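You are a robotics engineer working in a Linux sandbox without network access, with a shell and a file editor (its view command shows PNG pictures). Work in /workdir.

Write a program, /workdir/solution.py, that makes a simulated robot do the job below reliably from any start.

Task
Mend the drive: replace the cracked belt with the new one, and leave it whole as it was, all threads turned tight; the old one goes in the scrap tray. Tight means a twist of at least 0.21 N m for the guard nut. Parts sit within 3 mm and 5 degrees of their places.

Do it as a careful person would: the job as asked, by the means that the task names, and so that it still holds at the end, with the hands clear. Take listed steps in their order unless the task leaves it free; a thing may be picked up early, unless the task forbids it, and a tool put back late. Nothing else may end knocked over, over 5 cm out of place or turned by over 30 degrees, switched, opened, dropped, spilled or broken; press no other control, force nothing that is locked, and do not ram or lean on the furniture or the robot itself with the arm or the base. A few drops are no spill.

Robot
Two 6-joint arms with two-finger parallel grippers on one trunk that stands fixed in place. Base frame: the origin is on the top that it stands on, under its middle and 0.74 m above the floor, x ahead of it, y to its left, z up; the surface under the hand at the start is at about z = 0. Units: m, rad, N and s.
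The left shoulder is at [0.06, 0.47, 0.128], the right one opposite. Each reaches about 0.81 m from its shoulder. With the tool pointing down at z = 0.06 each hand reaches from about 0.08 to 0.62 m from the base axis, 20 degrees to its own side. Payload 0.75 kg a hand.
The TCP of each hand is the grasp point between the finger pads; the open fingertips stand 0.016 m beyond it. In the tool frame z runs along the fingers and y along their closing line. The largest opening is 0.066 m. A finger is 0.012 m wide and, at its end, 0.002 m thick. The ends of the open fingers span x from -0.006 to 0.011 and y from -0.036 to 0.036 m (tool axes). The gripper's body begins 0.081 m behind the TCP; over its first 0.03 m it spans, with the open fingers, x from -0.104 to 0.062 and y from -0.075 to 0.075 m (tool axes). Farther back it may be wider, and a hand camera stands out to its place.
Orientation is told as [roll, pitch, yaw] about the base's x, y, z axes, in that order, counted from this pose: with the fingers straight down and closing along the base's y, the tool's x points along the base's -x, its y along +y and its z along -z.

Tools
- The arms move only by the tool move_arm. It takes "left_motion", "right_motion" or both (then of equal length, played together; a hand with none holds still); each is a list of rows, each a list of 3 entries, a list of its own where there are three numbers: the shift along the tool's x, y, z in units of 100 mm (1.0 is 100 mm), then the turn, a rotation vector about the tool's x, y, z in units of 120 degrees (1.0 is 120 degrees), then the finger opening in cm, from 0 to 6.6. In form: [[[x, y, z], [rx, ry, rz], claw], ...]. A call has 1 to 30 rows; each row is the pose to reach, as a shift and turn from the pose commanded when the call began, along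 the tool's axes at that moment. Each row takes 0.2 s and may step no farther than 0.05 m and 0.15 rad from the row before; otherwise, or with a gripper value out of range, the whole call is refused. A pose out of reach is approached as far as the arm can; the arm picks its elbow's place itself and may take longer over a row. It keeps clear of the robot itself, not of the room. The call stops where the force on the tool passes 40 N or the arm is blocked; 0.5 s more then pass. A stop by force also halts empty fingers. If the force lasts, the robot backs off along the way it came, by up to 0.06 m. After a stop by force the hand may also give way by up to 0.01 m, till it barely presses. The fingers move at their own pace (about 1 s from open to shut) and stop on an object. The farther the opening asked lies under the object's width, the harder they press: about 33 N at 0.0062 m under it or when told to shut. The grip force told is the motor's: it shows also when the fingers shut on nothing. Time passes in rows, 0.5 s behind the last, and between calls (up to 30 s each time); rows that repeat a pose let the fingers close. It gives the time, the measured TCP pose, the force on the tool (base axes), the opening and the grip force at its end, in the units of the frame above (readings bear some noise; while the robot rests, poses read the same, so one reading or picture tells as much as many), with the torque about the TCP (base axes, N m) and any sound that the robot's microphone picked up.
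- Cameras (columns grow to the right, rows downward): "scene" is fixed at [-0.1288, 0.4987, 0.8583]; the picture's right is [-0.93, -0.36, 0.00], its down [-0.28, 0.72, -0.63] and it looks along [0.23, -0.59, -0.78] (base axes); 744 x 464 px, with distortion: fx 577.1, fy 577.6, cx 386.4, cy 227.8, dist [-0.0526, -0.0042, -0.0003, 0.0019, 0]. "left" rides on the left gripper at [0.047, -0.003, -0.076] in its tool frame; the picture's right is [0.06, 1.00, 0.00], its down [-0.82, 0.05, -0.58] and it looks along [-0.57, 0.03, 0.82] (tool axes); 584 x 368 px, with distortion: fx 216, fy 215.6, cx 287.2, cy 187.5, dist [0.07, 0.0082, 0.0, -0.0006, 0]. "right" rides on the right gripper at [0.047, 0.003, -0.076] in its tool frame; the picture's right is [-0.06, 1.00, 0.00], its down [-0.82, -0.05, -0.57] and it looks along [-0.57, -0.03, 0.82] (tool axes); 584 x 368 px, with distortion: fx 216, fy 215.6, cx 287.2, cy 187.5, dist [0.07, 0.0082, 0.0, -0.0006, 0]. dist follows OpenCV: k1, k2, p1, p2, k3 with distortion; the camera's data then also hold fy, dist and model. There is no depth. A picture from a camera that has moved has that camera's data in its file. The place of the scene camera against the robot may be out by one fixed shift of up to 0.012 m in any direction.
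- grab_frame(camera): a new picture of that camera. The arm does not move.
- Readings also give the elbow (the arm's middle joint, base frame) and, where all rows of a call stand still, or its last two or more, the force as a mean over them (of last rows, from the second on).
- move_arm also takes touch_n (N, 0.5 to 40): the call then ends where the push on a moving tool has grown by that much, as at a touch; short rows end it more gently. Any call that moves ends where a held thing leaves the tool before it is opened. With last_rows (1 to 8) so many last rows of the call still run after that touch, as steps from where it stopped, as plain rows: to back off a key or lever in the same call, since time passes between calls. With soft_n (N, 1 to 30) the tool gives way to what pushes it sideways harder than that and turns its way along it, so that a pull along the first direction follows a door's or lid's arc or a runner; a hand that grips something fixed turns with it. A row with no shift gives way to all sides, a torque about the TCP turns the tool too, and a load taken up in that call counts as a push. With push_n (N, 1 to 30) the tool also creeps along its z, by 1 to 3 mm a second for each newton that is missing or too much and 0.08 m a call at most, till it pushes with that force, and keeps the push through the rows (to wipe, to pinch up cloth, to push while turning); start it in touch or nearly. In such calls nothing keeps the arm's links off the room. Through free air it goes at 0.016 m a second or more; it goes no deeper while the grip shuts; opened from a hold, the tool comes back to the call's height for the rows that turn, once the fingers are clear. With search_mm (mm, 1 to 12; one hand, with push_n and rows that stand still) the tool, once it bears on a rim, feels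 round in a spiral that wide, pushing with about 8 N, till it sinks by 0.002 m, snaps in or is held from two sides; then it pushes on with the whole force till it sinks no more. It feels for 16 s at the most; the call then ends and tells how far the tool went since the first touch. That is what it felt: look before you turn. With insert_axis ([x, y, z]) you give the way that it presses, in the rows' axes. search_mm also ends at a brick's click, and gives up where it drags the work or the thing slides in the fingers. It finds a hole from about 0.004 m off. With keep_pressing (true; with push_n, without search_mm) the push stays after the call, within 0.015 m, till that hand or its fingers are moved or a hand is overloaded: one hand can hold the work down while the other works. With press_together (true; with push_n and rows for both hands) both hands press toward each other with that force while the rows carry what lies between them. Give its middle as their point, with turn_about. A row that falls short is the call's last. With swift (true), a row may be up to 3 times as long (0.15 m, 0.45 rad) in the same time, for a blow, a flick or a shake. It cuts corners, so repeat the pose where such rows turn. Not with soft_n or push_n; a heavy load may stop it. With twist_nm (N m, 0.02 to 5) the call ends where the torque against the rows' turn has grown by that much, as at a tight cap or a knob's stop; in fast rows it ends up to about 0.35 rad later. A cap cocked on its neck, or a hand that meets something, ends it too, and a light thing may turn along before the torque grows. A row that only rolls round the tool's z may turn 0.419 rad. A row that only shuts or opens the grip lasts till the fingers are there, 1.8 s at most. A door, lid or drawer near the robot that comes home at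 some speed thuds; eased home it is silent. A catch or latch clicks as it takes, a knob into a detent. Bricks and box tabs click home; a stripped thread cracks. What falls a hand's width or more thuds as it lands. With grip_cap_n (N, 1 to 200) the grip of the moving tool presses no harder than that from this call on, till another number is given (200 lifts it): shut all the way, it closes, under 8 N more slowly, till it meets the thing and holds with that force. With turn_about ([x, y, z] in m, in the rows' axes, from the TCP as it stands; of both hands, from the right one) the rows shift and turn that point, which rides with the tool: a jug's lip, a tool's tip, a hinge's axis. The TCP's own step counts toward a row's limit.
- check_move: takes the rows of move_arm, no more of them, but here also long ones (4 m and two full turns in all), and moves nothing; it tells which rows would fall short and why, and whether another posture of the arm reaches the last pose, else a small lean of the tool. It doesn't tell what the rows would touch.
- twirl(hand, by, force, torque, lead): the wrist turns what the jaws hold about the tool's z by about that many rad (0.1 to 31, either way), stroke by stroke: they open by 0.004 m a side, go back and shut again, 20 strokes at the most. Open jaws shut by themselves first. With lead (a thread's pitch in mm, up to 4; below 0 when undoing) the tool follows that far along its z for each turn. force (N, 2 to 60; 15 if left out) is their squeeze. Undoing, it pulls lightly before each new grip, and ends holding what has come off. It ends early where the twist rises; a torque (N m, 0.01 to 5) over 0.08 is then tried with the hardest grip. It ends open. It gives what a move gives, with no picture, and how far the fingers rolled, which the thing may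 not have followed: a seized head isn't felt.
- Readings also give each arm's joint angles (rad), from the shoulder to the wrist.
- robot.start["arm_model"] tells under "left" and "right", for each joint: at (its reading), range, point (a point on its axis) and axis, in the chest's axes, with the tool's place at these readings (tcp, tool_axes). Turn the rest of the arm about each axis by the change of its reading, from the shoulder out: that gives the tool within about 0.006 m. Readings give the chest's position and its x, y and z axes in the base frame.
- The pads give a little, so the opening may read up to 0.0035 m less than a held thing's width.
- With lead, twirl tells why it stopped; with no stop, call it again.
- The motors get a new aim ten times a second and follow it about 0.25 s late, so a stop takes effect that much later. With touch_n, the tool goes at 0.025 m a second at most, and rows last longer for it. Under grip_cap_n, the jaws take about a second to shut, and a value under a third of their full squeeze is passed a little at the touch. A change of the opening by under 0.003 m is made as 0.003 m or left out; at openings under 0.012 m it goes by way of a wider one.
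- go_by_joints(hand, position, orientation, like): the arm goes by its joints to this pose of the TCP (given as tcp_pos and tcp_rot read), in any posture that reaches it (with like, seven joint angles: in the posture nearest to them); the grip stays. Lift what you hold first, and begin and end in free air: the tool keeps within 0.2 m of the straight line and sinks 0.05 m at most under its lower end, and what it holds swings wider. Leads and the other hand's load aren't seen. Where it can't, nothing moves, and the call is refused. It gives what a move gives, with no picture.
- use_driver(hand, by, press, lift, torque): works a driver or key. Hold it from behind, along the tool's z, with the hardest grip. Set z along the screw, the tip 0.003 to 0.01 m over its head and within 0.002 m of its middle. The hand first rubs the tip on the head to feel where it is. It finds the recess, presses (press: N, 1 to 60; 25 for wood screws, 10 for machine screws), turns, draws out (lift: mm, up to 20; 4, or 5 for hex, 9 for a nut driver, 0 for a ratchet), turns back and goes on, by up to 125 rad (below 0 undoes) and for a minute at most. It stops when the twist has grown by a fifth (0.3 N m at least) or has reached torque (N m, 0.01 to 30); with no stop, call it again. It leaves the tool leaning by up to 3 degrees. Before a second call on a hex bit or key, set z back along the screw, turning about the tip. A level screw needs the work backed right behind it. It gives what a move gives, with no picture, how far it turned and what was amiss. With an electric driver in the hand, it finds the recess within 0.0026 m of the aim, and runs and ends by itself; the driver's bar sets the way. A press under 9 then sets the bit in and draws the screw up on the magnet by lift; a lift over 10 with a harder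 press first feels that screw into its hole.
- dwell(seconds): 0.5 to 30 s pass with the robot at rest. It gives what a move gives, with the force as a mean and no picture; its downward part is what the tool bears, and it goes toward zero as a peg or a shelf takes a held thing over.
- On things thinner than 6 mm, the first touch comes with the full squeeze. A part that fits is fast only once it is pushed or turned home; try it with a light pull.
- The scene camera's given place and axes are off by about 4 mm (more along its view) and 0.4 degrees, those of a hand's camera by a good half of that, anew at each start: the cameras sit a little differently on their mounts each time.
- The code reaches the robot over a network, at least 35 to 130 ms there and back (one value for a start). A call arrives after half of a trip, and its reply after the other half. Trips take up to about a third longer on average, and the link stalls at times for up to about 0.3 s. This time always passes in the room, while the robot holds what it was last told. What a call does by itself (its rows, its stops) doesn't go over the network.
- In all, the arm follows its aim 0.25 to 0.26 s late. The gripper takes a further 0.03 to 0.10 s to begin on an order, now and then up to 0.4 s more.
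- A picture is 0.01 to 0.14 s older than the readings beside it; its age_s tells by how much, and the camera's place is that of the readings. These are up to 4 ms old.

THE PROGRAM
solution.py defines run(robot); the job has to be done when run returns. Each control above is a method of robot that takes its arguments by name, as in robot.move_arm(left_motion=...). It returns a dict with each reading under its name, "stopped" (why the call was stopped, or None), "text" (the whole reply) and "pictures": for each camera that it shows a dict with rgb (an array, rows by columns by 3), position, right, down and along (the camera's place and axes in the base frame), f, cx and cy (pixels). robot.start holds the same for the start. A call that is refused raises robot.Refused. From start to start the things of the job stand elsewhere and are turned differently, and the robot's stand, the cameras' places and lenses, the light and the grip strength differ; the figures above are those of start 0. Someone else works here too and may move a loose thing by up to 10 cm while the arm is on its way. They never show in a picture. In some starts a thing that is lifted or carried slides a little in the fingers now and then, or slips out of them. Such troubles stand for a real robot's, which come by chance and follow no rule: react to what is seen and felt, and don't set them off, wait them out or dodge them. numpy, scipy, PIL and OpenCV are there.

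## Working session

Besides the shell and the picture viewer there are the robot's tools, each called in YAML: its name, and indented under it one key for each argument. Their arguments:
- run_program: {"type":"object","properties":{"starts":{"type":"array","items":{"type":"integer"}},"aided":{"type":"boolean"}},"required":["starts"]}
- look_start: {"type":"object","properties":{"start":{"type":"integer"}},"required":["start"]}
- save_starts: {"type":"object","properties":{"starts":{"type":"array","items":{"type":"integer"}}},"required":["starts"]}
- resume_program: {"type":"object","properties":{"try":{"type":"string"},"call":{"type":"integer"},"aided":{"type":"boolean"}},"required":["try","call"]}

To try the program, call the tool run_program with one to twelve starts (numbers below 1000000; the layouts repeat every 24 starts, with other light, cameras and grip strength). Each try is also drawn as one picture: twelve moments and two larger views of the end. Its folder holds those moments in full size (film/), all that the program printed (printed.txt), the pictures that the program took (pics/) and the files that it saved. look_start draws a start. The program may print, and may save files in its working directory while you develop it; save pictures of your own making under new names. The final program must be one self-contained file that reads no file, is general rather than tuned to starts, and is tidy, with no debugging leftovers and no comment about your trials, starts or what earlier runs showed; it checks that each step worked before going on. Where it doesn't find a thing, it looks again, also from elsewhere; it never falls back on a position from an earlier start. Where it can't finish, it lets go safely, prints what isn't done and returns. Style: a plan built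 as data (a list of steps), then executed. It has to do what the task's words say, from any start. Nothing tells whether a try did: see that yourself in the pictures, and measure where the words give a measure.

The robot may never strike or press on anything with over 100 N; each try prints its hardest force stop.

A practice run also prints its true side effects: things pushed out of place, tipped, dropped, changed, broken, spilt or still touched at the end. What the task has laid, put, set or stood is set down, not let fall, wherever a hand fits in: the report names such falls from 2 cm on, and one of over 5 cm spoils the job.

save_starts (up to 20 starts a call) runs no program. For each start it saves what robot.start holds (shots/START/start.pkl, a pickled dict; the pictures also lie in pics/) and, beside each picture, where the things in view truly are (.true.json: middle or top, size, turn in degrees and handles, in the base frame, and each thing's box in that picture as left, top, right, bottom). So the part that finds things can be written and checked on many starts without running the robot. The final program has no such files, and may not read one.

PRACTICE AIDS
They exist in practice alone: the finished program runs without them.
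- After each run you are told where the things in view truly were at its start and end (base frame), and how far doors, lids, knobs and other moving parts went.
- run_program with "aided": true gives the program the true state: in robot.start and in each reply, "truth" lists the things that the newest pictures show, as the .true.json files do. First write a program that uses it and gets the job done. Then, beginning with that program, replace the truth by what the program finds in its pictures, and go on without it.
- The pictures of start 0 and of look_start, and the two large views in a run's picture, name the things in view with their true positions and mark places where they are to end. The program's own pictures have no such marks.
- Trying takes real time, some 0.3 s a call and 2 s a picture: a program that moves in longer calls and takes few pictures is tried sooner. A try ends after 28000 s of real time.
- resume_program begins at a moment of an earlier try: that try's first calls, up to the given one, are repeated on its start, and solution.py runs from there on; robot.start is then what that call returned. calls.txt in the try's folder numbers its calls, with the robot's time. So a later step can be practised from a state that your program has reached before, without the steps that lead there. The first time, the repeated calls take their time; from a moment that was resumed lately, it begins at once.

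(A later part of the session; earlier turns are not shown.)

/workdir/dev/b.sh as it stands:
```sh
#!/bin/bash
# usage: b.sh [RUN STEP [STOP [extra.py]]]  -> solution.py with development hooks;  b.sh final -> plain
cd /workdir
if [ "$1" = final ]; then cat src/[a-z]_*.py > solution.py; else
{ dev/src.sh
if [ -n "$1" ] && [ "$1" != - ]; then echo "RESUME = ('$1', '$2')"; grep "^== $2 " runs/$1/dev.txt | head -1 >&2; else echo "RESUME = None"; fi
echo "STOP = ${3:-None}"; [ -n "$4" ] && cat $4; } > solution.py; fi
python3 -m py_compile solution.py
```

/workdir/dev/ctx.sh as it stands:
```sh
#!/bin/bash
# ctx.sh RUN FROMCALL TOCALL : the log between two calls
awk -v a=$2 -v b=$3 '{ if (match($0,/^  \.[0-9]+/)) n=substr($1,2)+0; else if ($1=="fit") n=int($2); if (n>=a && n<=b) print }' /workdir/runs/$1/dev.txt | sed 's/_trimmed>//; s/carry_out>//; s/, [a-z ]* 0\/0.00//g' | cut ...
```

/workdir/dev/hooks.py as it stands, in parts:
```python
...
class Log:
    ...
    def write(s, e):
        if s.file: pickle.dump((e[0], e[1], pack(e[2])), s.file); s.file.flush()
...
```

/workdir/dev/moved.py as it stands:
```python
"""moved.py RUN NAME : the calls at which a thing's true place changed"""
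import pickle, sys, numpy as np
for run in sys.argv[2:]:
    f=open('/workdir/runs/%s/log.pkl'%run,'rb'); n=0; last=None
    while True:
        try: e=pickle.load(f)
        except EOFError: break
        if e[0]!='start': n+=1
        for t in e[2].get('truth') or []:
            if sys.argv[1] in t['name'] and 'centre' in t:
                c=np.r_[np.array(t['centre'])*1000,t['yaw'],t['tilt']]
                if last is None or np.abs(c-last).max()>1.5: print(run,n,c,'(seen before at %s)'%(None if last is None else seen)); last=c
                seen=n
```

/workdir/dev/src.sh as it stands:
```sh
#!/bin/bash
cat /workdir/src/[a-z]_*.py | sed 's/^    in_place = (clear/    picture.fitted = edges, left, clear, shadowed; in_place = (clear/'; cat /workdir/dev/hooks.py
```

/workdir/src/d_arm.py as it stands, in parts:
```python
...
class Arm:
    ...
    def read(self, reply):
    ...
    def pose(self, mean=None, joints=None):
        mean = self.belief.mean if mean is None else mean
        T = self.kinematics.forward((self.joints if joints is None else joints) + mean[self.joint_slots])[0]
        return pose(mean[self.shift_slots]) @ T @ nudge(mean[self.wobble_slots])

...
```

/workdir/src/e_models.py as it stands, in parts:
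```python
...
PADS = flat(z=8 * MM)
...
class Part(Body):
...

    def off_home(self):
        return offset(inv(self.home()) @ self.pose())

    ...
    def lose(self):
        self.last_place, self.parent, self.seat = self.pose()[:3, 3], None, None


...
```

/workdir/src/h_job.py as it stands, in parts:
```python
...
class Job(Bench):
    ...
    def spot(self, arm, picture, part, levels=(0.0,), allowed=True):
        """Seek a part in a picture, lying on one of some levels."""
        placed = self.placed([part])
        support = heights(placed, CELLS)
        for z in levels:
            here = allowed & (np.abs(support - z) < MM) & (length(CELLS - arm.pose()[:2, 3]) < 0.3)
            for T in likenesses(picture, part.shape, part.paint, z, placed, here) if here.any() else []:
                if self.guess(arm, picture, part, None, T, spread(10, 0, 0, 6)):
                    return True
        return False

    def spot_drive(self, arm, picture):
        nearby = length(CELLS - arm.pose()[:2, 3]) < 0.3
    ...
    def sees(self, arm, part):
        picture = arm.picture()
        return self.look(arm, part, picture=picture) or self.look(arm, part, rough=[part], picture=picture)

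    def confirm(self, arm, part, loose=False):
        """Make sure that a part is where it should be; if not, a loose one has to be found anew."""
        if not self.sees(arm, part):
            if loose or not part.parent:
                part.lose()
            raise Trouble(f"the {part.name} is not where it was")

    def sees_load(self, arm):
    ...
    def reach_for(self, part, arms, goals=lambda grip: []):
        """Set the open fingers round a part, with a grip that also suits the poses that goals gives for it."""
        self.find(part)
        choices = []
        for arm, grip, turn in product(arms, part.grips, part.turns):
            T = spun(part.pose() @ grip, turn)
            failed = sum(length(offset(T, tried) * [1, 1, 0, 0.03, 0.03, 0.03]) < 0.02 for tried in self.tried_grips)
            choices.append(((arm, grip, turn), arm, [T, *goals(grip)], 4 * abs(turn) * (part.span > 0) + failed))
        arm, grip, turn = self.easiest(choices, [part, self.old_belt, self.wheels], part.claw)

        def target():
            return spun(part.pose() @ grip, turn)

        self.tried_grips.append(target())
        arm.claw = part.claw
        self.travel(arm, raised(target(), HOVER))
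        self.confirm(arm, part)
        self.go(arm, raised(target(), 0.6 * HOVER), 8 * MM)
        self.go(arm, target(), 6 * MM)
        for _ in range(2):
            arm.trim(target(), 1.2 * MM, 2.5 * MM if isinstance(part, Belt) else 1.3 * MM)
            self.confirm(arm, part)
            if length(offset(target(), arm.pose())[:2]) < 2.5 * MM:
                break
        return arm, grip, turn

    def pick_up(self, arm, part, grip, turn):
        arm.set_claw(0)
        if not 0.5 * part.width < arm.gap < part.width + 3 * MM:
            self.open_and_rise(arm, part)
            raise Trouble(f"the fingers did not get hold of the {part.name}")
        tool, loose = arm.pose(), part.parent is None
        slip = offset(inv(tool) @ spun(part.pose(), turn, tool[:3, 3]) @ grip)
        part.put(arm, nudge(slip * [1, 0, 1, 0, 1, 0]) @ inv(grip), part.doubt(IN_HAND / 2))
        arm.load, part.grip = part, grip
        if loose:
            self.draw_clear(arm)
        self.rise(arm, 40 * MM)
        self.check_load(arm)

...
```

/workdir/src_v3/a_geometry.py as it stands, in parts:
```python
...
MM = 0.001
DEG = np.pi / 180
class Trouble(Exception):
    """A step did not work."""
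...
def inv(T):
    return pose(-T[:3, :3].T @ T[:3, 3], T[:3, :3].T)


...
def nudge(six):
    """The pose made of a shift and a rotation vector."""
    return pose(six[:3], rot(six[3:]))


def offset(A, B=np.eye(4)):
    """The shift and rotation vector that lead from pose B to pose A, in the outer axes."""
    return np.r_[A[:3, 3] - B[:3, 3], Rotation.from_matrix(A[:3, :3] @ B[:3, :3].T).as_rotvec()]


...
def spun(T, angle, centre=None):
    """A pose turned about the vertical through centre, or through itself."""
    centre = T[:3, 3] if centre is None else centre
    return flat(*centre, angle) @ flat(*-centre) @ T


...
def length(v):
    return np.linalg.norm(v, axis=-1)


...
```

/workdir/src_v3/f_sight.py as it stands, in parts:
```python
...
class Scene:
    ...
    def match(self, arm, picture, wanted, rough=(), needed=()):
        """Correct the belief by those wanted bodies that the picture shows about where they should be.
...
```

```bash
cd /workdir; dev/ctx.sh 026_start51 338 362 200 | grep -v "    fit"; python3 dev/moved.py "belt guard" 026_start51 | tail -22; cat dev/park.py; python3 dev/park.py 026_start44 026_start51 026_start37 026_start49
```

```text
    look 0.92 arm [ 0.2  0.1  0.4 -0.1 -0.7  0.1] guard err[ 1.8 -0.4 -0. ] 0.1 tilt 0/0.0
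  .339 696s take>reach_for l rows 3 [363.7 599.4  56.5] F [0.3, 0.5, 1.8] Tz 0.0 gap 36.0 
  .340 698s take>reach_for l rows 6 [364.1 600.6  36.4] F [0.1, 0.2, 2.7] Tz -0.01 gap 36.0 
  .341 699s trim l rows 2 [363.6 601.4  36.1] F [-2.4, -0.4, 1.1] Tz 0.02 gap 36.0 
  .342 700s trim l rows 2 [363.4 602.7  36.1] F [-2.2, -1.7, 0.1] Tz 0.05 gap 36.0 
  .343 701s trim l rows 2 [363.9 602.9  36.4] F [-1.9, -1.3, 0.2] Tz -0.02 gap 36.0 
  .344 702s trim l rows 2 [365.  603.5  37.4] F [-2.3, -0.4, -0.1] Tz -0.03 gap 36.0 
    trim True [-0.5 -2.2 -2.2 -0.7  0.2 -0.2] -> [ 0.3  0.7 -1.3 -0.1  0.3 -0. ]
    look 0.90 arm [ 0.1 -0.2  0.5 -0.1 -0.2 -0. ] guard err[ 1.8 -0.4 -0. ] 0.1 tilt 0/0.0
  .346 704s pick_up>set_claw l rows 1 [365.2 603.5  37.6] F [-2.1, -0.8, 0.0] Tz 0.03 gap 13.6 
  .347 707s take>pick_up l rows 11 [365.1 603.6  74.7] F [-0.3, -0.4, -7.2] Tz -0.04 gap 13.6 
    look 0.88 arm [0. 0. 0. 0. 0. 0.] guard err[ 2.  -0.  -0.2] -0.1 tilt 0/0.7
== 11t taken (call 348)
  .349 714s insert>travel l rows 20 [346.1 504.5 320.7] F [0.6, -0.2, -0.8] Tz 0.03 gap 0.0 !! heard: thud | stopped in row 13 (left hand): the held thing left the tool; the commanded pose is now the 
!! TROUBLE put on the guard the guard has left the fingers
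== recover (call 349)
  .350 715s recover>set_claw l rows 1 [346.  504.5 320.7] F [-0.3, 1.5, 0.0] Tz 0.02 gap 20.0 
  .351 716s recover>set_claw r rows 1 [ 306.4 -470.7  307.6] F [-0.8, 0.2, 0.9] Tz 0.01 gap 30.0 
== 11 put on the guard (call 351, 716 s)
  .352 720s sweep>travel l rows 8 [277.6 432.8 300.2] F [3.8, 0.8, 2.6] Tz 0.02 gap 20.0 
    look 0.95 arm [ 0.1 -0.1  0.4  0.2 -0.  -0. ] guard err[-0. -1.  0.] -0.7 tilt 0/0.0
  .354 728s reach_for>travel l rows 13 [352.1 538.7  73.2] F [0.7, 0.2, 2.9] Tz 0.01 gap 36.0 
    look 0.93 arm [-0.1  0.1  0.5 -0.1 -0.5  0. ] guard err[ 1.2 -1.2  0. ] -0.7 tilt 0/0.0
  .356 730s take>reach_for l rows 3 [353.9 536.4  58.3] F [0.0, -0.8, 2.0] Tz 0.01 gap 36.0 
  .357 731s take>reach_for l rows 6 [355.2 537.8  38.4] F [0.0, 0.3, 1.7] Tz -0.01 gap 36.0 
    trim True [ 0.3  0.5 -0.2  0.2  0.1  0.2] -> [ 0.3  0.5 -0.2  0.2  0.1  0.2]
    look 0.90 arm [-0.1  0.1  0.2 -0.1 -0.2 -0. ] guard err[ 1.4 -1.3  0. ] -0.7 tilt 0/0.0
  .359 733s pick_up>set_claw l rows 1 [355.2 537.8  38. ] F [1.4, -1.1, 5.6] Tz 0.0 gap 13.6 
  .360 736s take>pick_up l rows 11 [354.5 538.2  76.9] F [0.6, 0.0, -7.9] Tz 0.0 gap 13.6 
    look 0.86 arm [0. 0. 0. 0. 0. 0.] guard err[ 1.  -0.8 -0.5] 0.3 tilt 1/0.9
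  .362 744s insert>travel l rows 19 [238.5 373.4 317.5] F [3.8, -1.6, 0.2] Tz -0.01 gap 13.6 
026_start51 154 [362. 600.  22.   0.   1.] (seen before at 153)
026_start51 155 [362. 601.  20.   0.   0.] (seen before at 154)
026_start51 347 [362. 601.  57.   0.   0.] (seen before at 346)
026_start51 349 [352. 537.  20. -15.   0.] (seen before at 348)
026_start51 360 [352. 537.  59. -16.   1.] (seen before at 359)
026_start51 362 [238. 377. 299. -79.   1.] (seen before at 361)
026_start51 363 [120. 103. 143. -90.   2.] (seen before at 362)
026_start51 365 [122. 104. 128. -90.   1.] (seen before at 364)
026_start51 368 [120. 103. 127. -90.   0.] (seen before at 367)
026_start51 372 [119. 104. 129. -90.   0.] (seen before at 371)
026_start51 374 [120. 103. 131. -90.   0.] (seen before at 373)
026_start51 377 [119. 103. 129. -90.   1.] (seen before at 376)
026_start51 378 [119. 103. 127. -90.   0.] (seen before at 377)
026_start51 383 [119. 104. 136. -90.   1.] (seen before at 382)
026_start51 385 [119. 104. 127. -90.   0.] (seen before at 384)
026_start51 387 [121. 102. 131. -90.   0.] (seen before at 386)
026_start51 391 [119. 102. 129. -90.   1.] (seen before at 390)
026_start51 392 [119. 102. 127. -90.   1.] (seen before at 391)
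026_start51 393 [119. 101. 124. -90.   1.] (seen before at 392)
026_start51 394 [119. 101. 120. -90.   0.] (seen before at 393)
026_start51 395 [119. 101. 115. -90.   0.] (seen before at 394)
026_start51 396 [119. 101. 111. -90.   0.] (seen before at 395)
import sys; sys.path.insert(0,'/workdir/dev')
from again import *
tiles=[]
for run in sys.argv[1:]:
    job=state(run,'07')
    solid=heights(job.placed(),CELLS)
    im=np.zeros(CELLS.shape[:2]+(3,),np.uint8); im[job.blank>0]=(230,230,230)
    im[job.clutter>0]=np.c_[job.clutter[job.clutter>0]/0.28*200+50,0*job.clutter[job.clutter>0],0*job.clutter[job.clutter>0]]
    im[solid>0]=np.c_[0*solid[solid>0],np.clip(80+solid[solid>0]*1200,0,255),0*solid[solid>0]]
    im=cv2.resize(im[::-1,::-1],None,fx=2,fy=2,interpolation=0)
    P=lambda x,y:(int((0.75-y)/GRID*2),int((0.7-x)/GRID*2))
    for t in job.arms[0].robot.truth+unpack(entries(run)[0][2])['truth']:
        if t['name']=='leaflet':
            a=np.radians(t['yaw']);R=np.array([[np.cos(a),-np.sin(a)],[np.sin(a),np.cos(a)]])
            c=np.array([[1,1],[1,-1],[-1,-1],[-1,1]])*t['size'][:2]/2@R.T+t['centre'][:2]
            cv2.polylines(im,[np.array([P(*p) for p in c])],True,(0,0,255),1)
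    cv2.putText(im,run,(5,20),0,.6,(0,255,255),1); tiles.append(im)
while len(tiles)%2: tiles.append(0*tiles[0])
cv2.imwrite('/workdir/pics/m.png',np.vstack([np.hstack(tiles[k:k+2]) for k in range(0,len(tiles),2)]))
```

View /workdir/pics/m.png

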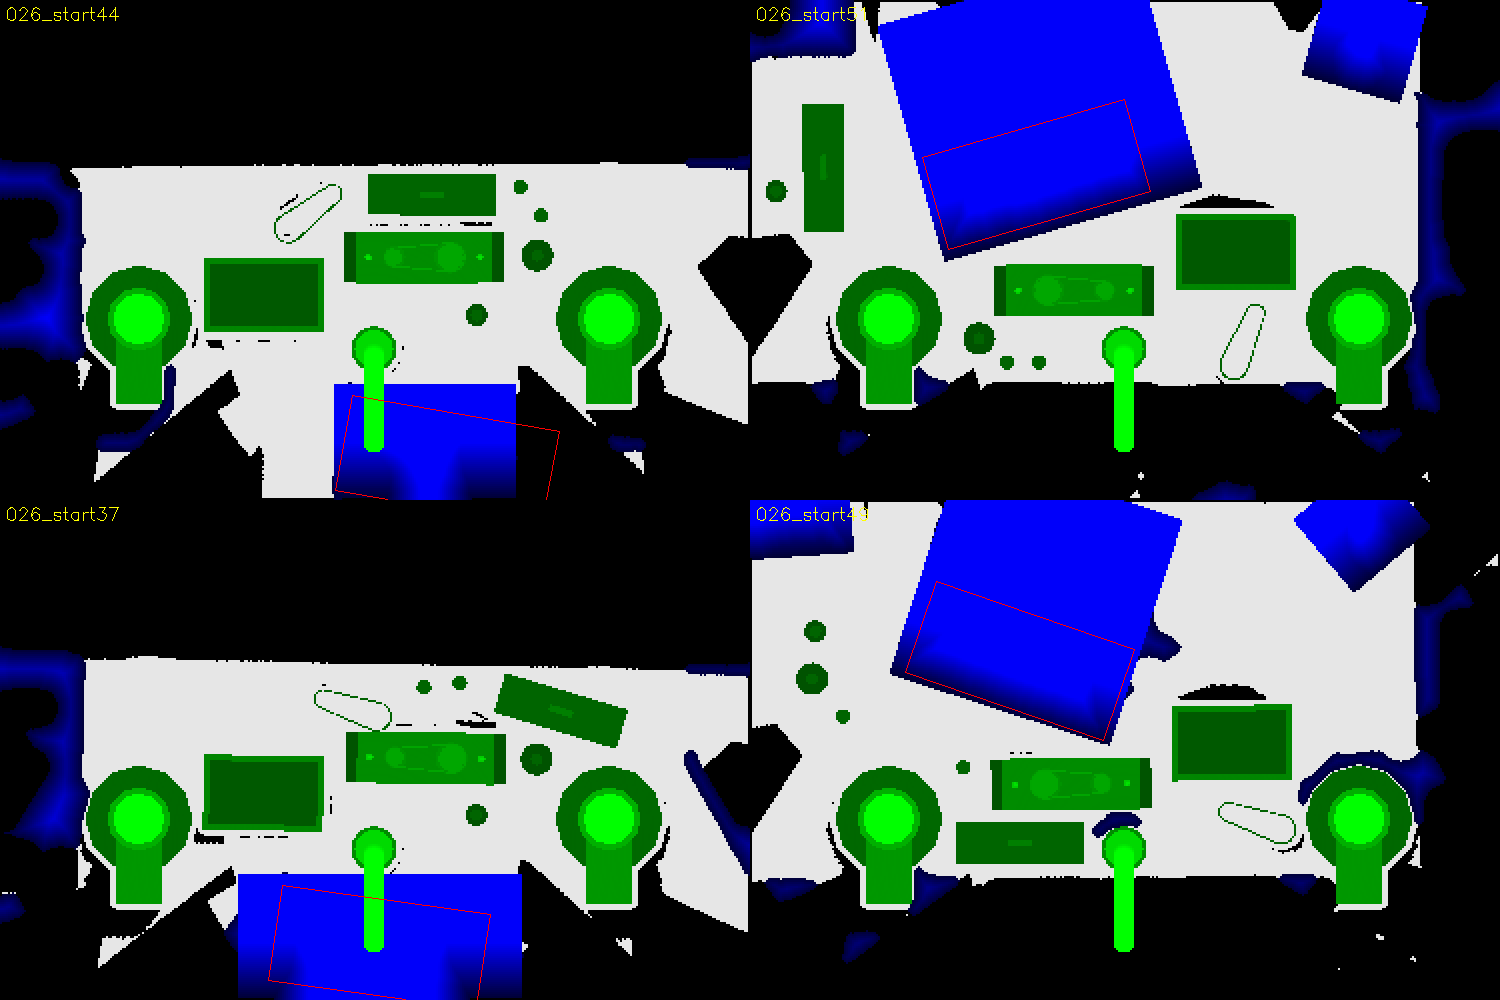

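```bash
cd /workdir; python3 - <<'E'
def sub(path, a, b, n=1):
    s = open(path).read()
    assert s.count(a) == n, (path, a, s.count(a))
    open(path, 'w').write(s.replace(a, b))
G, H, D, E = 'src/g_bench.py', 'src/h_job.py', 'src/d_arm.py', 'src/e_models.py'
sub(D, """                return True
            before, friction""", """                return True
            if self.stopped or self.force[2] > 22:
                break
            before, friction""")
sub(E, """    def off_home(self):""", """    def spare_grips(self):
        \"\"\"Leaning grips for a round part that lies too close to something for an upright one.\"\"\"
        leans = (-16 * DEG, 16 * DEG) if self.parent is None and not self.span else ()
        return [self.grips[0] @ PADS @ nudge([0, 0, 0, 0, lean, 0]) @ inv(PADS) for lean in leans]

    def off_home(self):""")
sub(H, """    def confirm(self, arm, part, loose=False):
        \"\"\"Make sure that a part is where it should be; if not, a loose one has to be found anew.\"\"\"
        if not self.sees(arm, part):
            if loose or not part.parent:
                part.lose()
            raise Trouble(f"the {part.name} is not where it was")
""", """    def missed(self, part, how, loose=False):
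        \"\"\"The trouble of having missed a part; a loose one has to be found anew.\"\"\"
        if loose or not part.parent:
            part.lose()
        return Trouble(f"the {part.name} {how}")

    def confirm(self, arm, part, loose=False):
        if not self.sees(arm, part):
            raise self.missed(part, "is not where it was", loose)
""")
sub(H, """        choices = []
        for arm, grip, turn in product(arms, part.grips, part.turns):
            T = spun(part.pose() @ grip, turn)
            failed = sum(length(offset(T, tried) * [1, 1, 0, 0.03, 0.03, 0.03]) < 0.02 for tried in self.tried_grips)
            choices.append(((arm, grip, turn), arm, [T, *goals(grip)], 4 * abs(turn) * (part.span > 0) + failed))
""", """        choices, grips = [], [(grip, 0) for grip in part.grips] + [(grip, 0.8) for grip in part.spare_grips()]
        for arm, (grip, extra), turn in product(arms, grips, part.turns):
            T = spun(part.pose() @ grip, turn)
            extra += sum(length(offset(T, tried) * [1, 1, 0, 0.03, 0.03, 0.03]) < 0.02 for tried in self.tried_grips)
            choices.append(((arm, grip, turn), arm, [T, *goals(grip)], extra + 4 * abs(turn) * (part.span > 0)))
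""")
sub(H, """1.3 * MM)
            self.confirm(arm, part)
""", """1.3 * MM)
            if arm.pose()[2, 3] > target()[2, 3] + 6 * MM:
                raise self.missed(part, "cannot be reached that way")
            self.confirm(arm, part)
""")
sub(H, """            raise Trouble(f"the fingers did not get hold of the {part.name}")
""", """            raise self.missed(part, "did not come between the fingers")
""")
E
dev/b.sh 026_start37 13 14
cat > /tmp/tw.py <<'E'
import sys,re
for run in sys.argv[1:]:
    L = open(f'/workdir/runs/{run}/dev.txt').read().split('\n'); out=[]; seq=[]
    for l in L:
        m = re.match(r'  \.(\d+) \S+ (\S+) .*\[\s*\S+\s+\S+\s+(\S+?)\s*\] F.*Tz (\S+) gap (\S+)', l)
        if l.startswith('== 1') and 'screw' in l: out.append(' ||')
        if not m: continue
        if m[2]=='twist>roll': seq.append(float(m[4]))
        elif m[2]=='tighten>roll' and seq:
            idle=sum(seq[:4])/4; out.append(' z%s[%s]'%(m[3],' '.join('%d'%round(100*(s-idle)) for s in seq[4:]))); seq=[]
    print(run[4:], ''.join(out))
E
python3 /tmp/tw.py $(ls runs | grep ^026)
```

```text
start37  || z131.8[29 40] || || || || || z132.9[21 22 31 32]
start38  || z129.2[24 36] || z129.8[24 39]
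start44 
start45  || z130.5[22 36] || z131.7[25 27 39]
start47  || z128.5[26 33] || z127.8[20 30 38]
start48  || z130.3[21 32 39] || z130.5[26 34]
start49  || z131.3[23 33] || z130.2[24 30 40]
start50  || z132.4[24 36] || z133.4[16 21 35]
start51  || z132.1[27 34] || z132.2[21 30 36]
start52  || z130.8[22 27 45] || z132.9[17 30 45]
start53  || z133.2[30 40] || z132.[24 35]
start54  || z131.[27 40] || z132.8[33 35]== 13 screw the second nut tight (call 451, 830 s)
```

resume_program:
  try: "026_start37"
  call: 451
  aided: true

```text
start 37: the program ran to its end; ended at 981 s after 73 calls; force stops 0; side effects: none; picture: runs/027_start37/film.png
truly, at the start (base frame, m): large toothed pulley middle [0.18, -0.152, 0.063], turned 90.0 degrees; small toothed pulley middle [0.18, -0.04, 0.063], turned 90.0 degrees; new belt middle [0.276, 0.047, 0.008], turned 73.0 degrees; belt guard middle [0.18, -0.1, 0.11], turned 90.0 degrees; large pulley flange middle [0.18, -0.152, 0.082], turned 90.0 degrees; guard nut middle [0.18, -0.212, 0.117], turned 90.0 degrees; guard nut middle [0.18, 0.012, 0.117], turned 90.0 degrees; cracked belt middle [0.18, -0.101, 0.064], turned 90.0 degrees; scrap tray top [0.105, 0.22, 0.008], turned -90.0 degrees; scrap tray middle [0.105, 0.22, 0.023], turned 90.0 degrees
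truly, at the end (base frame, m): large toothed pulley middle [0.18, -0.152, 0.063], turned 88.0 degrees; small toothed pulley middle [0.18, -0.04, 0.063], turned 88.0 degrees; new belt middle [0.181, -0.102, 0.064], turned 90.0 degrees; belt guard middle [0.18, -0.1, 0.11], turned 90.0 degrees; large pulley flange middle [0.18, -0.152, 0.082], turned 90.0 degrees; guard nut middle [0.18, -0.212, 0.117], turned -162.0 degrees; guard nut middle [0.18, 0.012, 0.117], turned 44.0 degrees; cracked belt middle [0.117, 0.221, 0.016], turned 90.0 degrees; scrap tray top [0.105, 0.22, 0.008], turned -90.0 degrees; scrap tray middle [0.105, 0.22, 0.023], turned 90.0 degrees; leaflet middle [-0.195, -0.009, 0.133], turned 82.0 degrees
screw the second nut tight: the second nut is not where it was
The belt is replaced and the drive is whole again.
```

```bash
cd /workdir; dev/ctx.sh 027_start37 459 525 170 | grep -v "    fit"; dev/b.sh - 0
```

```text
  .459 844s _recovered>recover r rows 3 [321.9 -90.8  89. ] F [2.4, 3.7, -2.2] Tz -0.05 gap 54.6 
== 13 screw the second nut tight (call 459, 844 s)
  .460 850s sweep>travel r rows 19 [ 314.8 -251.1  303.2] F [-5.2, -3.8, -4.0] Tz -0.03 gap 54.6 
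    look 1.00 arm [-0.7  0.1  0.3 -0.1  0.2  0.1] second nut err[ 1.7 -4.8  0. ] 0.0 tilt 0/0.0
  .462 859s reach_for>travel r rows 22 [ 281.8 -134.    59.1] F [-0.2, 0.2, 2.0] Tz 0.02 gap 44.7 
    look 1.00 arm [ 0.1 -0.2  0.9 -0.   0.   0.1] second nut err[ 1.  -4.6  0. ] 0.0 tilt 0/0.0
  .464 861s take>reach_for r rows 3 [ 281.1 -137.    42.4] F [0.7, 1.1, 2.1] Tz 0.04 gap 44.7 
  .465 862s take>reach_for r rows 6 [ 282.2 -136.8   24.6] F [1.1, 0.3, 2.0] Tz 0.0 gap 44.7 
    trim True [ 0.4 -0.9  1.9 -0.   0.  -0.1] -> [ 0.4 -0.9  1.9 -0.   0.  -0.1]
    look 0.94 arm [ 0.2 -0.2  0.1  0.   0.1 -0. ] second nut err[ 1.  -4.6  0. ] 0.0 tilt 0/0.0
  .467 864s pick_up>set_claw r rows 1 [ 281.9 -137.7   22.9] F [-1.2, -1.2, 3.9] Tz -0.03 gap 28.6 
  .468 868s take>pick_up r rows 11 [ 281.8 -138.1   61.1] F [-1.1, 0.1, -3.6] Tz -0.05 gap 28.6 
    look 1.00 arm [-0.2  0.   0.1  0.   0.   0. ] second nut err[ 0.6 -5.2 -0.8] 0.0 tilt 1/1.5
== 13t taken (call 469)
  .470 876s insert>travel r rows 20 [235.3 -62.6 294.2] F [-0.7, -2.5, -1.1] Tz -0.03 gap 28.6 
  .471 880s insert>travel r rows 20 [175.6   6.2 165.3] F [0.3, 1.8, 2.9] Tz -0.04 gap 28.6 
    look 0.95 arm [ 1.  -0.1  0.5 -0.4 -0.  -0.3] second nut err[ 4.7 -3.2  0.2] 0.0 tilt 2/0.9 off[ -2.2  -1.   36.2   0.8   0.7 119.8]
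  .473 883s insert>line_up r rows 5 [174.3   7.1 146.9] F [-0.4, 1.2, 2.2] Tz -0.03 gap 28.6 
  .474 884s trim r rows 2 [174.2   8.7 145.2] F [-0.2, 0.3, 1.7] Tz -0.02 gap 28.6 
    trim True [-0.6 -1.  -0.2 -0.5 -0.1  0.3] -> [-0.7  0.6 -1.9  0.  -0.2  0.2]
    look 0.95 arm [-0.   0.  -0.4 -0.2 -0.1 -0. ] second nut err[ 3.7 -2.5  0. ] 0.0 tilt 2/0.6 off[  0.6   1.   15.   -0.7   0.1 120.3]
  .476 885s insert>sink r rows 3 [175.    7.6 141.4] F [-0.9, -6.1, -1.0] Tz 0.03 gap 28.6 
  .477 886s insert>sink r rows 3 [175.3   8.3 139.5] F [0.2, 0.7, 2.4] Tz 0.0 gap 28.6 
  .478 888s insert>sink r rows 3 [175.4   8.4 137.3] F [-0.7, 0.9, 10.5] Tz -0.04 gap 28.6 
    look 0.95 arm [ 0.1  0.1 -0.1 -0.1 -0.1 -0.1] second nut err[ 3.9 -2.6  0.2] 0.0 tilt 0/0.6 off[  0.5  -0.3   7.2  -0.7   0.2 119.7]
  .480 889s screw_on>relax r rows 2 [175.5   8.4 137.3] F [-0.3, 2.5, 5.6] Tz -0.05 gap 28.6 
  .481 890s screw_on>relax r rows 2 [175.5   8.4 137.4] F [-0.8, -0.1, 2.6] Tz 0.01 gap 28.6 
  .482 891s open_and_rise>set_claw r rows 1 [175.9   7.6 137.1] F [0.0, -0.7, -0.4] Tz 0.01 gap 44.7 
  .483 893s screw_on>open_and_rise r rows 7 [175.9   8.6 164.8] F [-0.7, -1.2, -3.2] Tz 0.02 gap 44.7 
  .484 894s screw_on>open_and_rise r rows 2 [176.    8.7 170.5] F [1.8, 8.3, 1.0] Tz -0.01 gap 44.7 
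  .485 902s reach_for>travel r rows 26 [177.9   8.9 175.1] F [-1.3, -3.4, -0.6] Tz 0.04 gap 44.7 
    look 0.88 arm [ 0.1 -0.1  0.5  0.2 -0.2 -0.2] second nut err[ 4.1 -2.9  1.1] 0.0 tilt 0/0.0 off[ 0.1 -0.4  8.1 -0.   0.   0. ]
  .487 904s screw_on>reach_for r rows 3 [177.9  10.4 160.7] F [0.1, 1.0, 2.0] Tz 0.03 gap 44.7 
  .488 906s screw_on>reach_for r rows 6 [178.1   9.9 139.5] F [0.1, 2.3, 2.3] Tz 0.04 gap 44.7 
    trim True [ 0.6 -0.9  0.4 -0.1 -0.   0.1] -> [ 0.6 -0.9  0.4 -0.1 -0.   0.1]
    look 1.00 arm [ 0.4  0.4  0.   0.1  0.1 -0. ] second nut err[ 4.  -2.9  1. ] 0.0 tilt 0/0.1 off[ 0.1 -0.3  8.  -0.   0.  -0. ]
  .490 908s wind_back>roll r rows 7 [177.6   9.2 131.2] F [-0.8, -0.2, 0.7] Tz 0.01 gap 44.7 
  .491 912s spin>roll r rows 15 [177.2   9.7 130.3] F [-0.8, -1.0, 4.4] Tz 0.01 gap 28.9 
  .492 913s spin>set_claw r rows 1 [177.1   9.6 130.1] F [-0.4, 1.1, 3.0] Tz 0.03 gap 37.7 
  .493 917s wind_back>roll r rows 14 [176.6   8.4 130.2] F [-2.8, -5.3, -1.1] Tz -0.02 gap 37.7 
  .494 921s spin>roll r rows 15 [177.2   8.2 129.5] F [-1.4, -5.0, 3.4] Tz 0.01 gap 28.9 
  .495 922s spin>set_claw r rows 1 [177.5   9.  129.4] F [-0.7, -2.0, -0.1] Tz 0.01 gap 37.7 
  .496 925s wind_back>roll r rows 14 [177.2   8.9 129.7] F [-0.4, -2.4, -0.7] Tz -0.01 gap 37.7 
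  .497 929s spin>roll r rows 15 [177.1   8.9 129.3] F [-1.1, -3.0, 0.2] Tz 0.03 gap 28.6 
  .498 930s spin>set_claw r rows 1 [177.7   8.9 128.9] F [0.3, 0.5, -0.3] Tz -0.01 gap 38.5 
  .499 933s wind_back>roll r rows 14 [177.8   8.8 131.4] F [-0.6, -2.0, -0.7] Tz 0.0 gap 38.5 
  .500 937s spin>roll r rows 15 [177.2   8.7 130.8] F [1.5, -1.5, 0.9] Tz 0.04 gap 28.9 
  .501 938s spin>set_claw r rows 1 [177.3   9.6 130.8] F [0.2, 2.2, 1.2] Tz -0.02 gap 37.7 
  .502 942s wind_back>roll r rows 14 [176.9   8.8 131. ] F [-1.2, -4.4, -1.7] Tz 0.01 gap 37.7 
  .503 946s spin>roll r rows 15 [177.1   9.  130.8] F [0.5, -0.9, -0.2] Tz 0.05 gap 28.9 
  .504 947s spin>set_claw r rows 1 [177.3   8.9 130.8] F [-0.4, -0.7, -0.7] Tz 0.03 gap 37.7 
  .505 950s wind_back>roll r rows 14 [177.7   9.3 132. ] F [-0.9, 1.2, -0.1] Tz 0.03 gap 37.7 
  .506 956s spin>roll r rows 25 [177.3   9.8 131.8] F [-0.1, -2.8, 0.4] Tz 0.04 gap 28.6 
  .507 957s spin>set_claw r rows 1 [177.8   9.4 132. ] F [-0.6, -3.4, -2.2] Tz 0.0 gap 38.5 
  .508 960s wind_back>roll r rows 14 [177.5   9.3 132.1] F [-1.4, -3.3, -1.2] Tz 0.03 gap 38.5 
  .509 964s spin>roll r rows 25 [177.7  11.5 132.1] F [-0.7, 1.9, 3.3] Tz -0.13 gap 28.6 !! stopped in row 17 (right hand): the torque grew by the amount asked; the comma
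  .510 966s spin>set_claw r rows 1 [178.3  12.4 132.1] F [0.1, 3.0, 1.3] Tz -0.03 gap 37.7 
  .511 967s wind_back>roll r rows 4 [178.3  11.8 132. ] F [-0.6, -3.6, -1.9] Tz -0.01 gap 37.7 
  .512 968s twist>roll r rows 2 [178.4  11.5 132.2] F [0.8, 0.1, 0.4] Tz 0.04 gap 37.7 
  .513 969s twist>roll r rows 2 [178.   11.5 132.3] F [-1.6, -5.8, -2.0] Tz -0.03 gap 37.7 
  .514 970s twist>roll r rows 2 [178.9  12.3 132.2] F [0.4, -0.1, -0.7] Tz 0.01 gap 37.7 
  .515 971s twist>roll r rows 2 [178.3  12.5 132.1] F [1.7, 5.1, 1.8] Tz -0.01 gap 37.7 
  .516 972s tighten>set_claw r rows 1 [177.   12.  132.2] F [-1.8, -4.0, -0.5] Tz 0.0 gap 28.9 
  .517 973s twist>roll r rows 2 [177.1  12.  132.2] F [-1.7, -3.8, -2.3] Tz 0.21 gap 28.9 
  .518 974s twist>roll r rows 2 [177.2  12.  132.2] F [-1.0, -4.1, -1.4] Tz 0.27 gap 28.9 
  .519 975s twist>roll r rows 2 [177.2  12.  132.2] F [-0.2, -3.4, 0.7] Tz 0.39 gap 28.9 
  .520 977s tighten>roll r rows 2 [177.4  12.3 132.2] F [0.2, 0.6, 0.7] Tz -0.03 gap 37.7 
  .521 978s screw_on>roll r rows 1 [177.4  12.3 132.3] F [-0.2, -0.8, -0.3] Tz 0.04 gap 44.7 
  .522 979s open_and_rise>set_claw r rows 1 [177.4  12.3 132.3] F [-0.3, -1.6, 0.4] Tz 0.01 gap 44.7 
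  .523 981s screw_on>open_and_rise r rows 7 [177.3  11.7 164.1] F [0.9, -0.2, -3.3] Tz -0.05 gap 44.7 
    look 0.91 arm [-0.1 -0.1  0.4 -0.  -0.   0. ] second nut err[ 4.  -2.9  0.6] 0.0 tilt 0/0.0 off[ 0.1 -0.3  0.6 -0.  -0.  -0. ]
   cpu 14.8
== end (call 524, 981 s)
```

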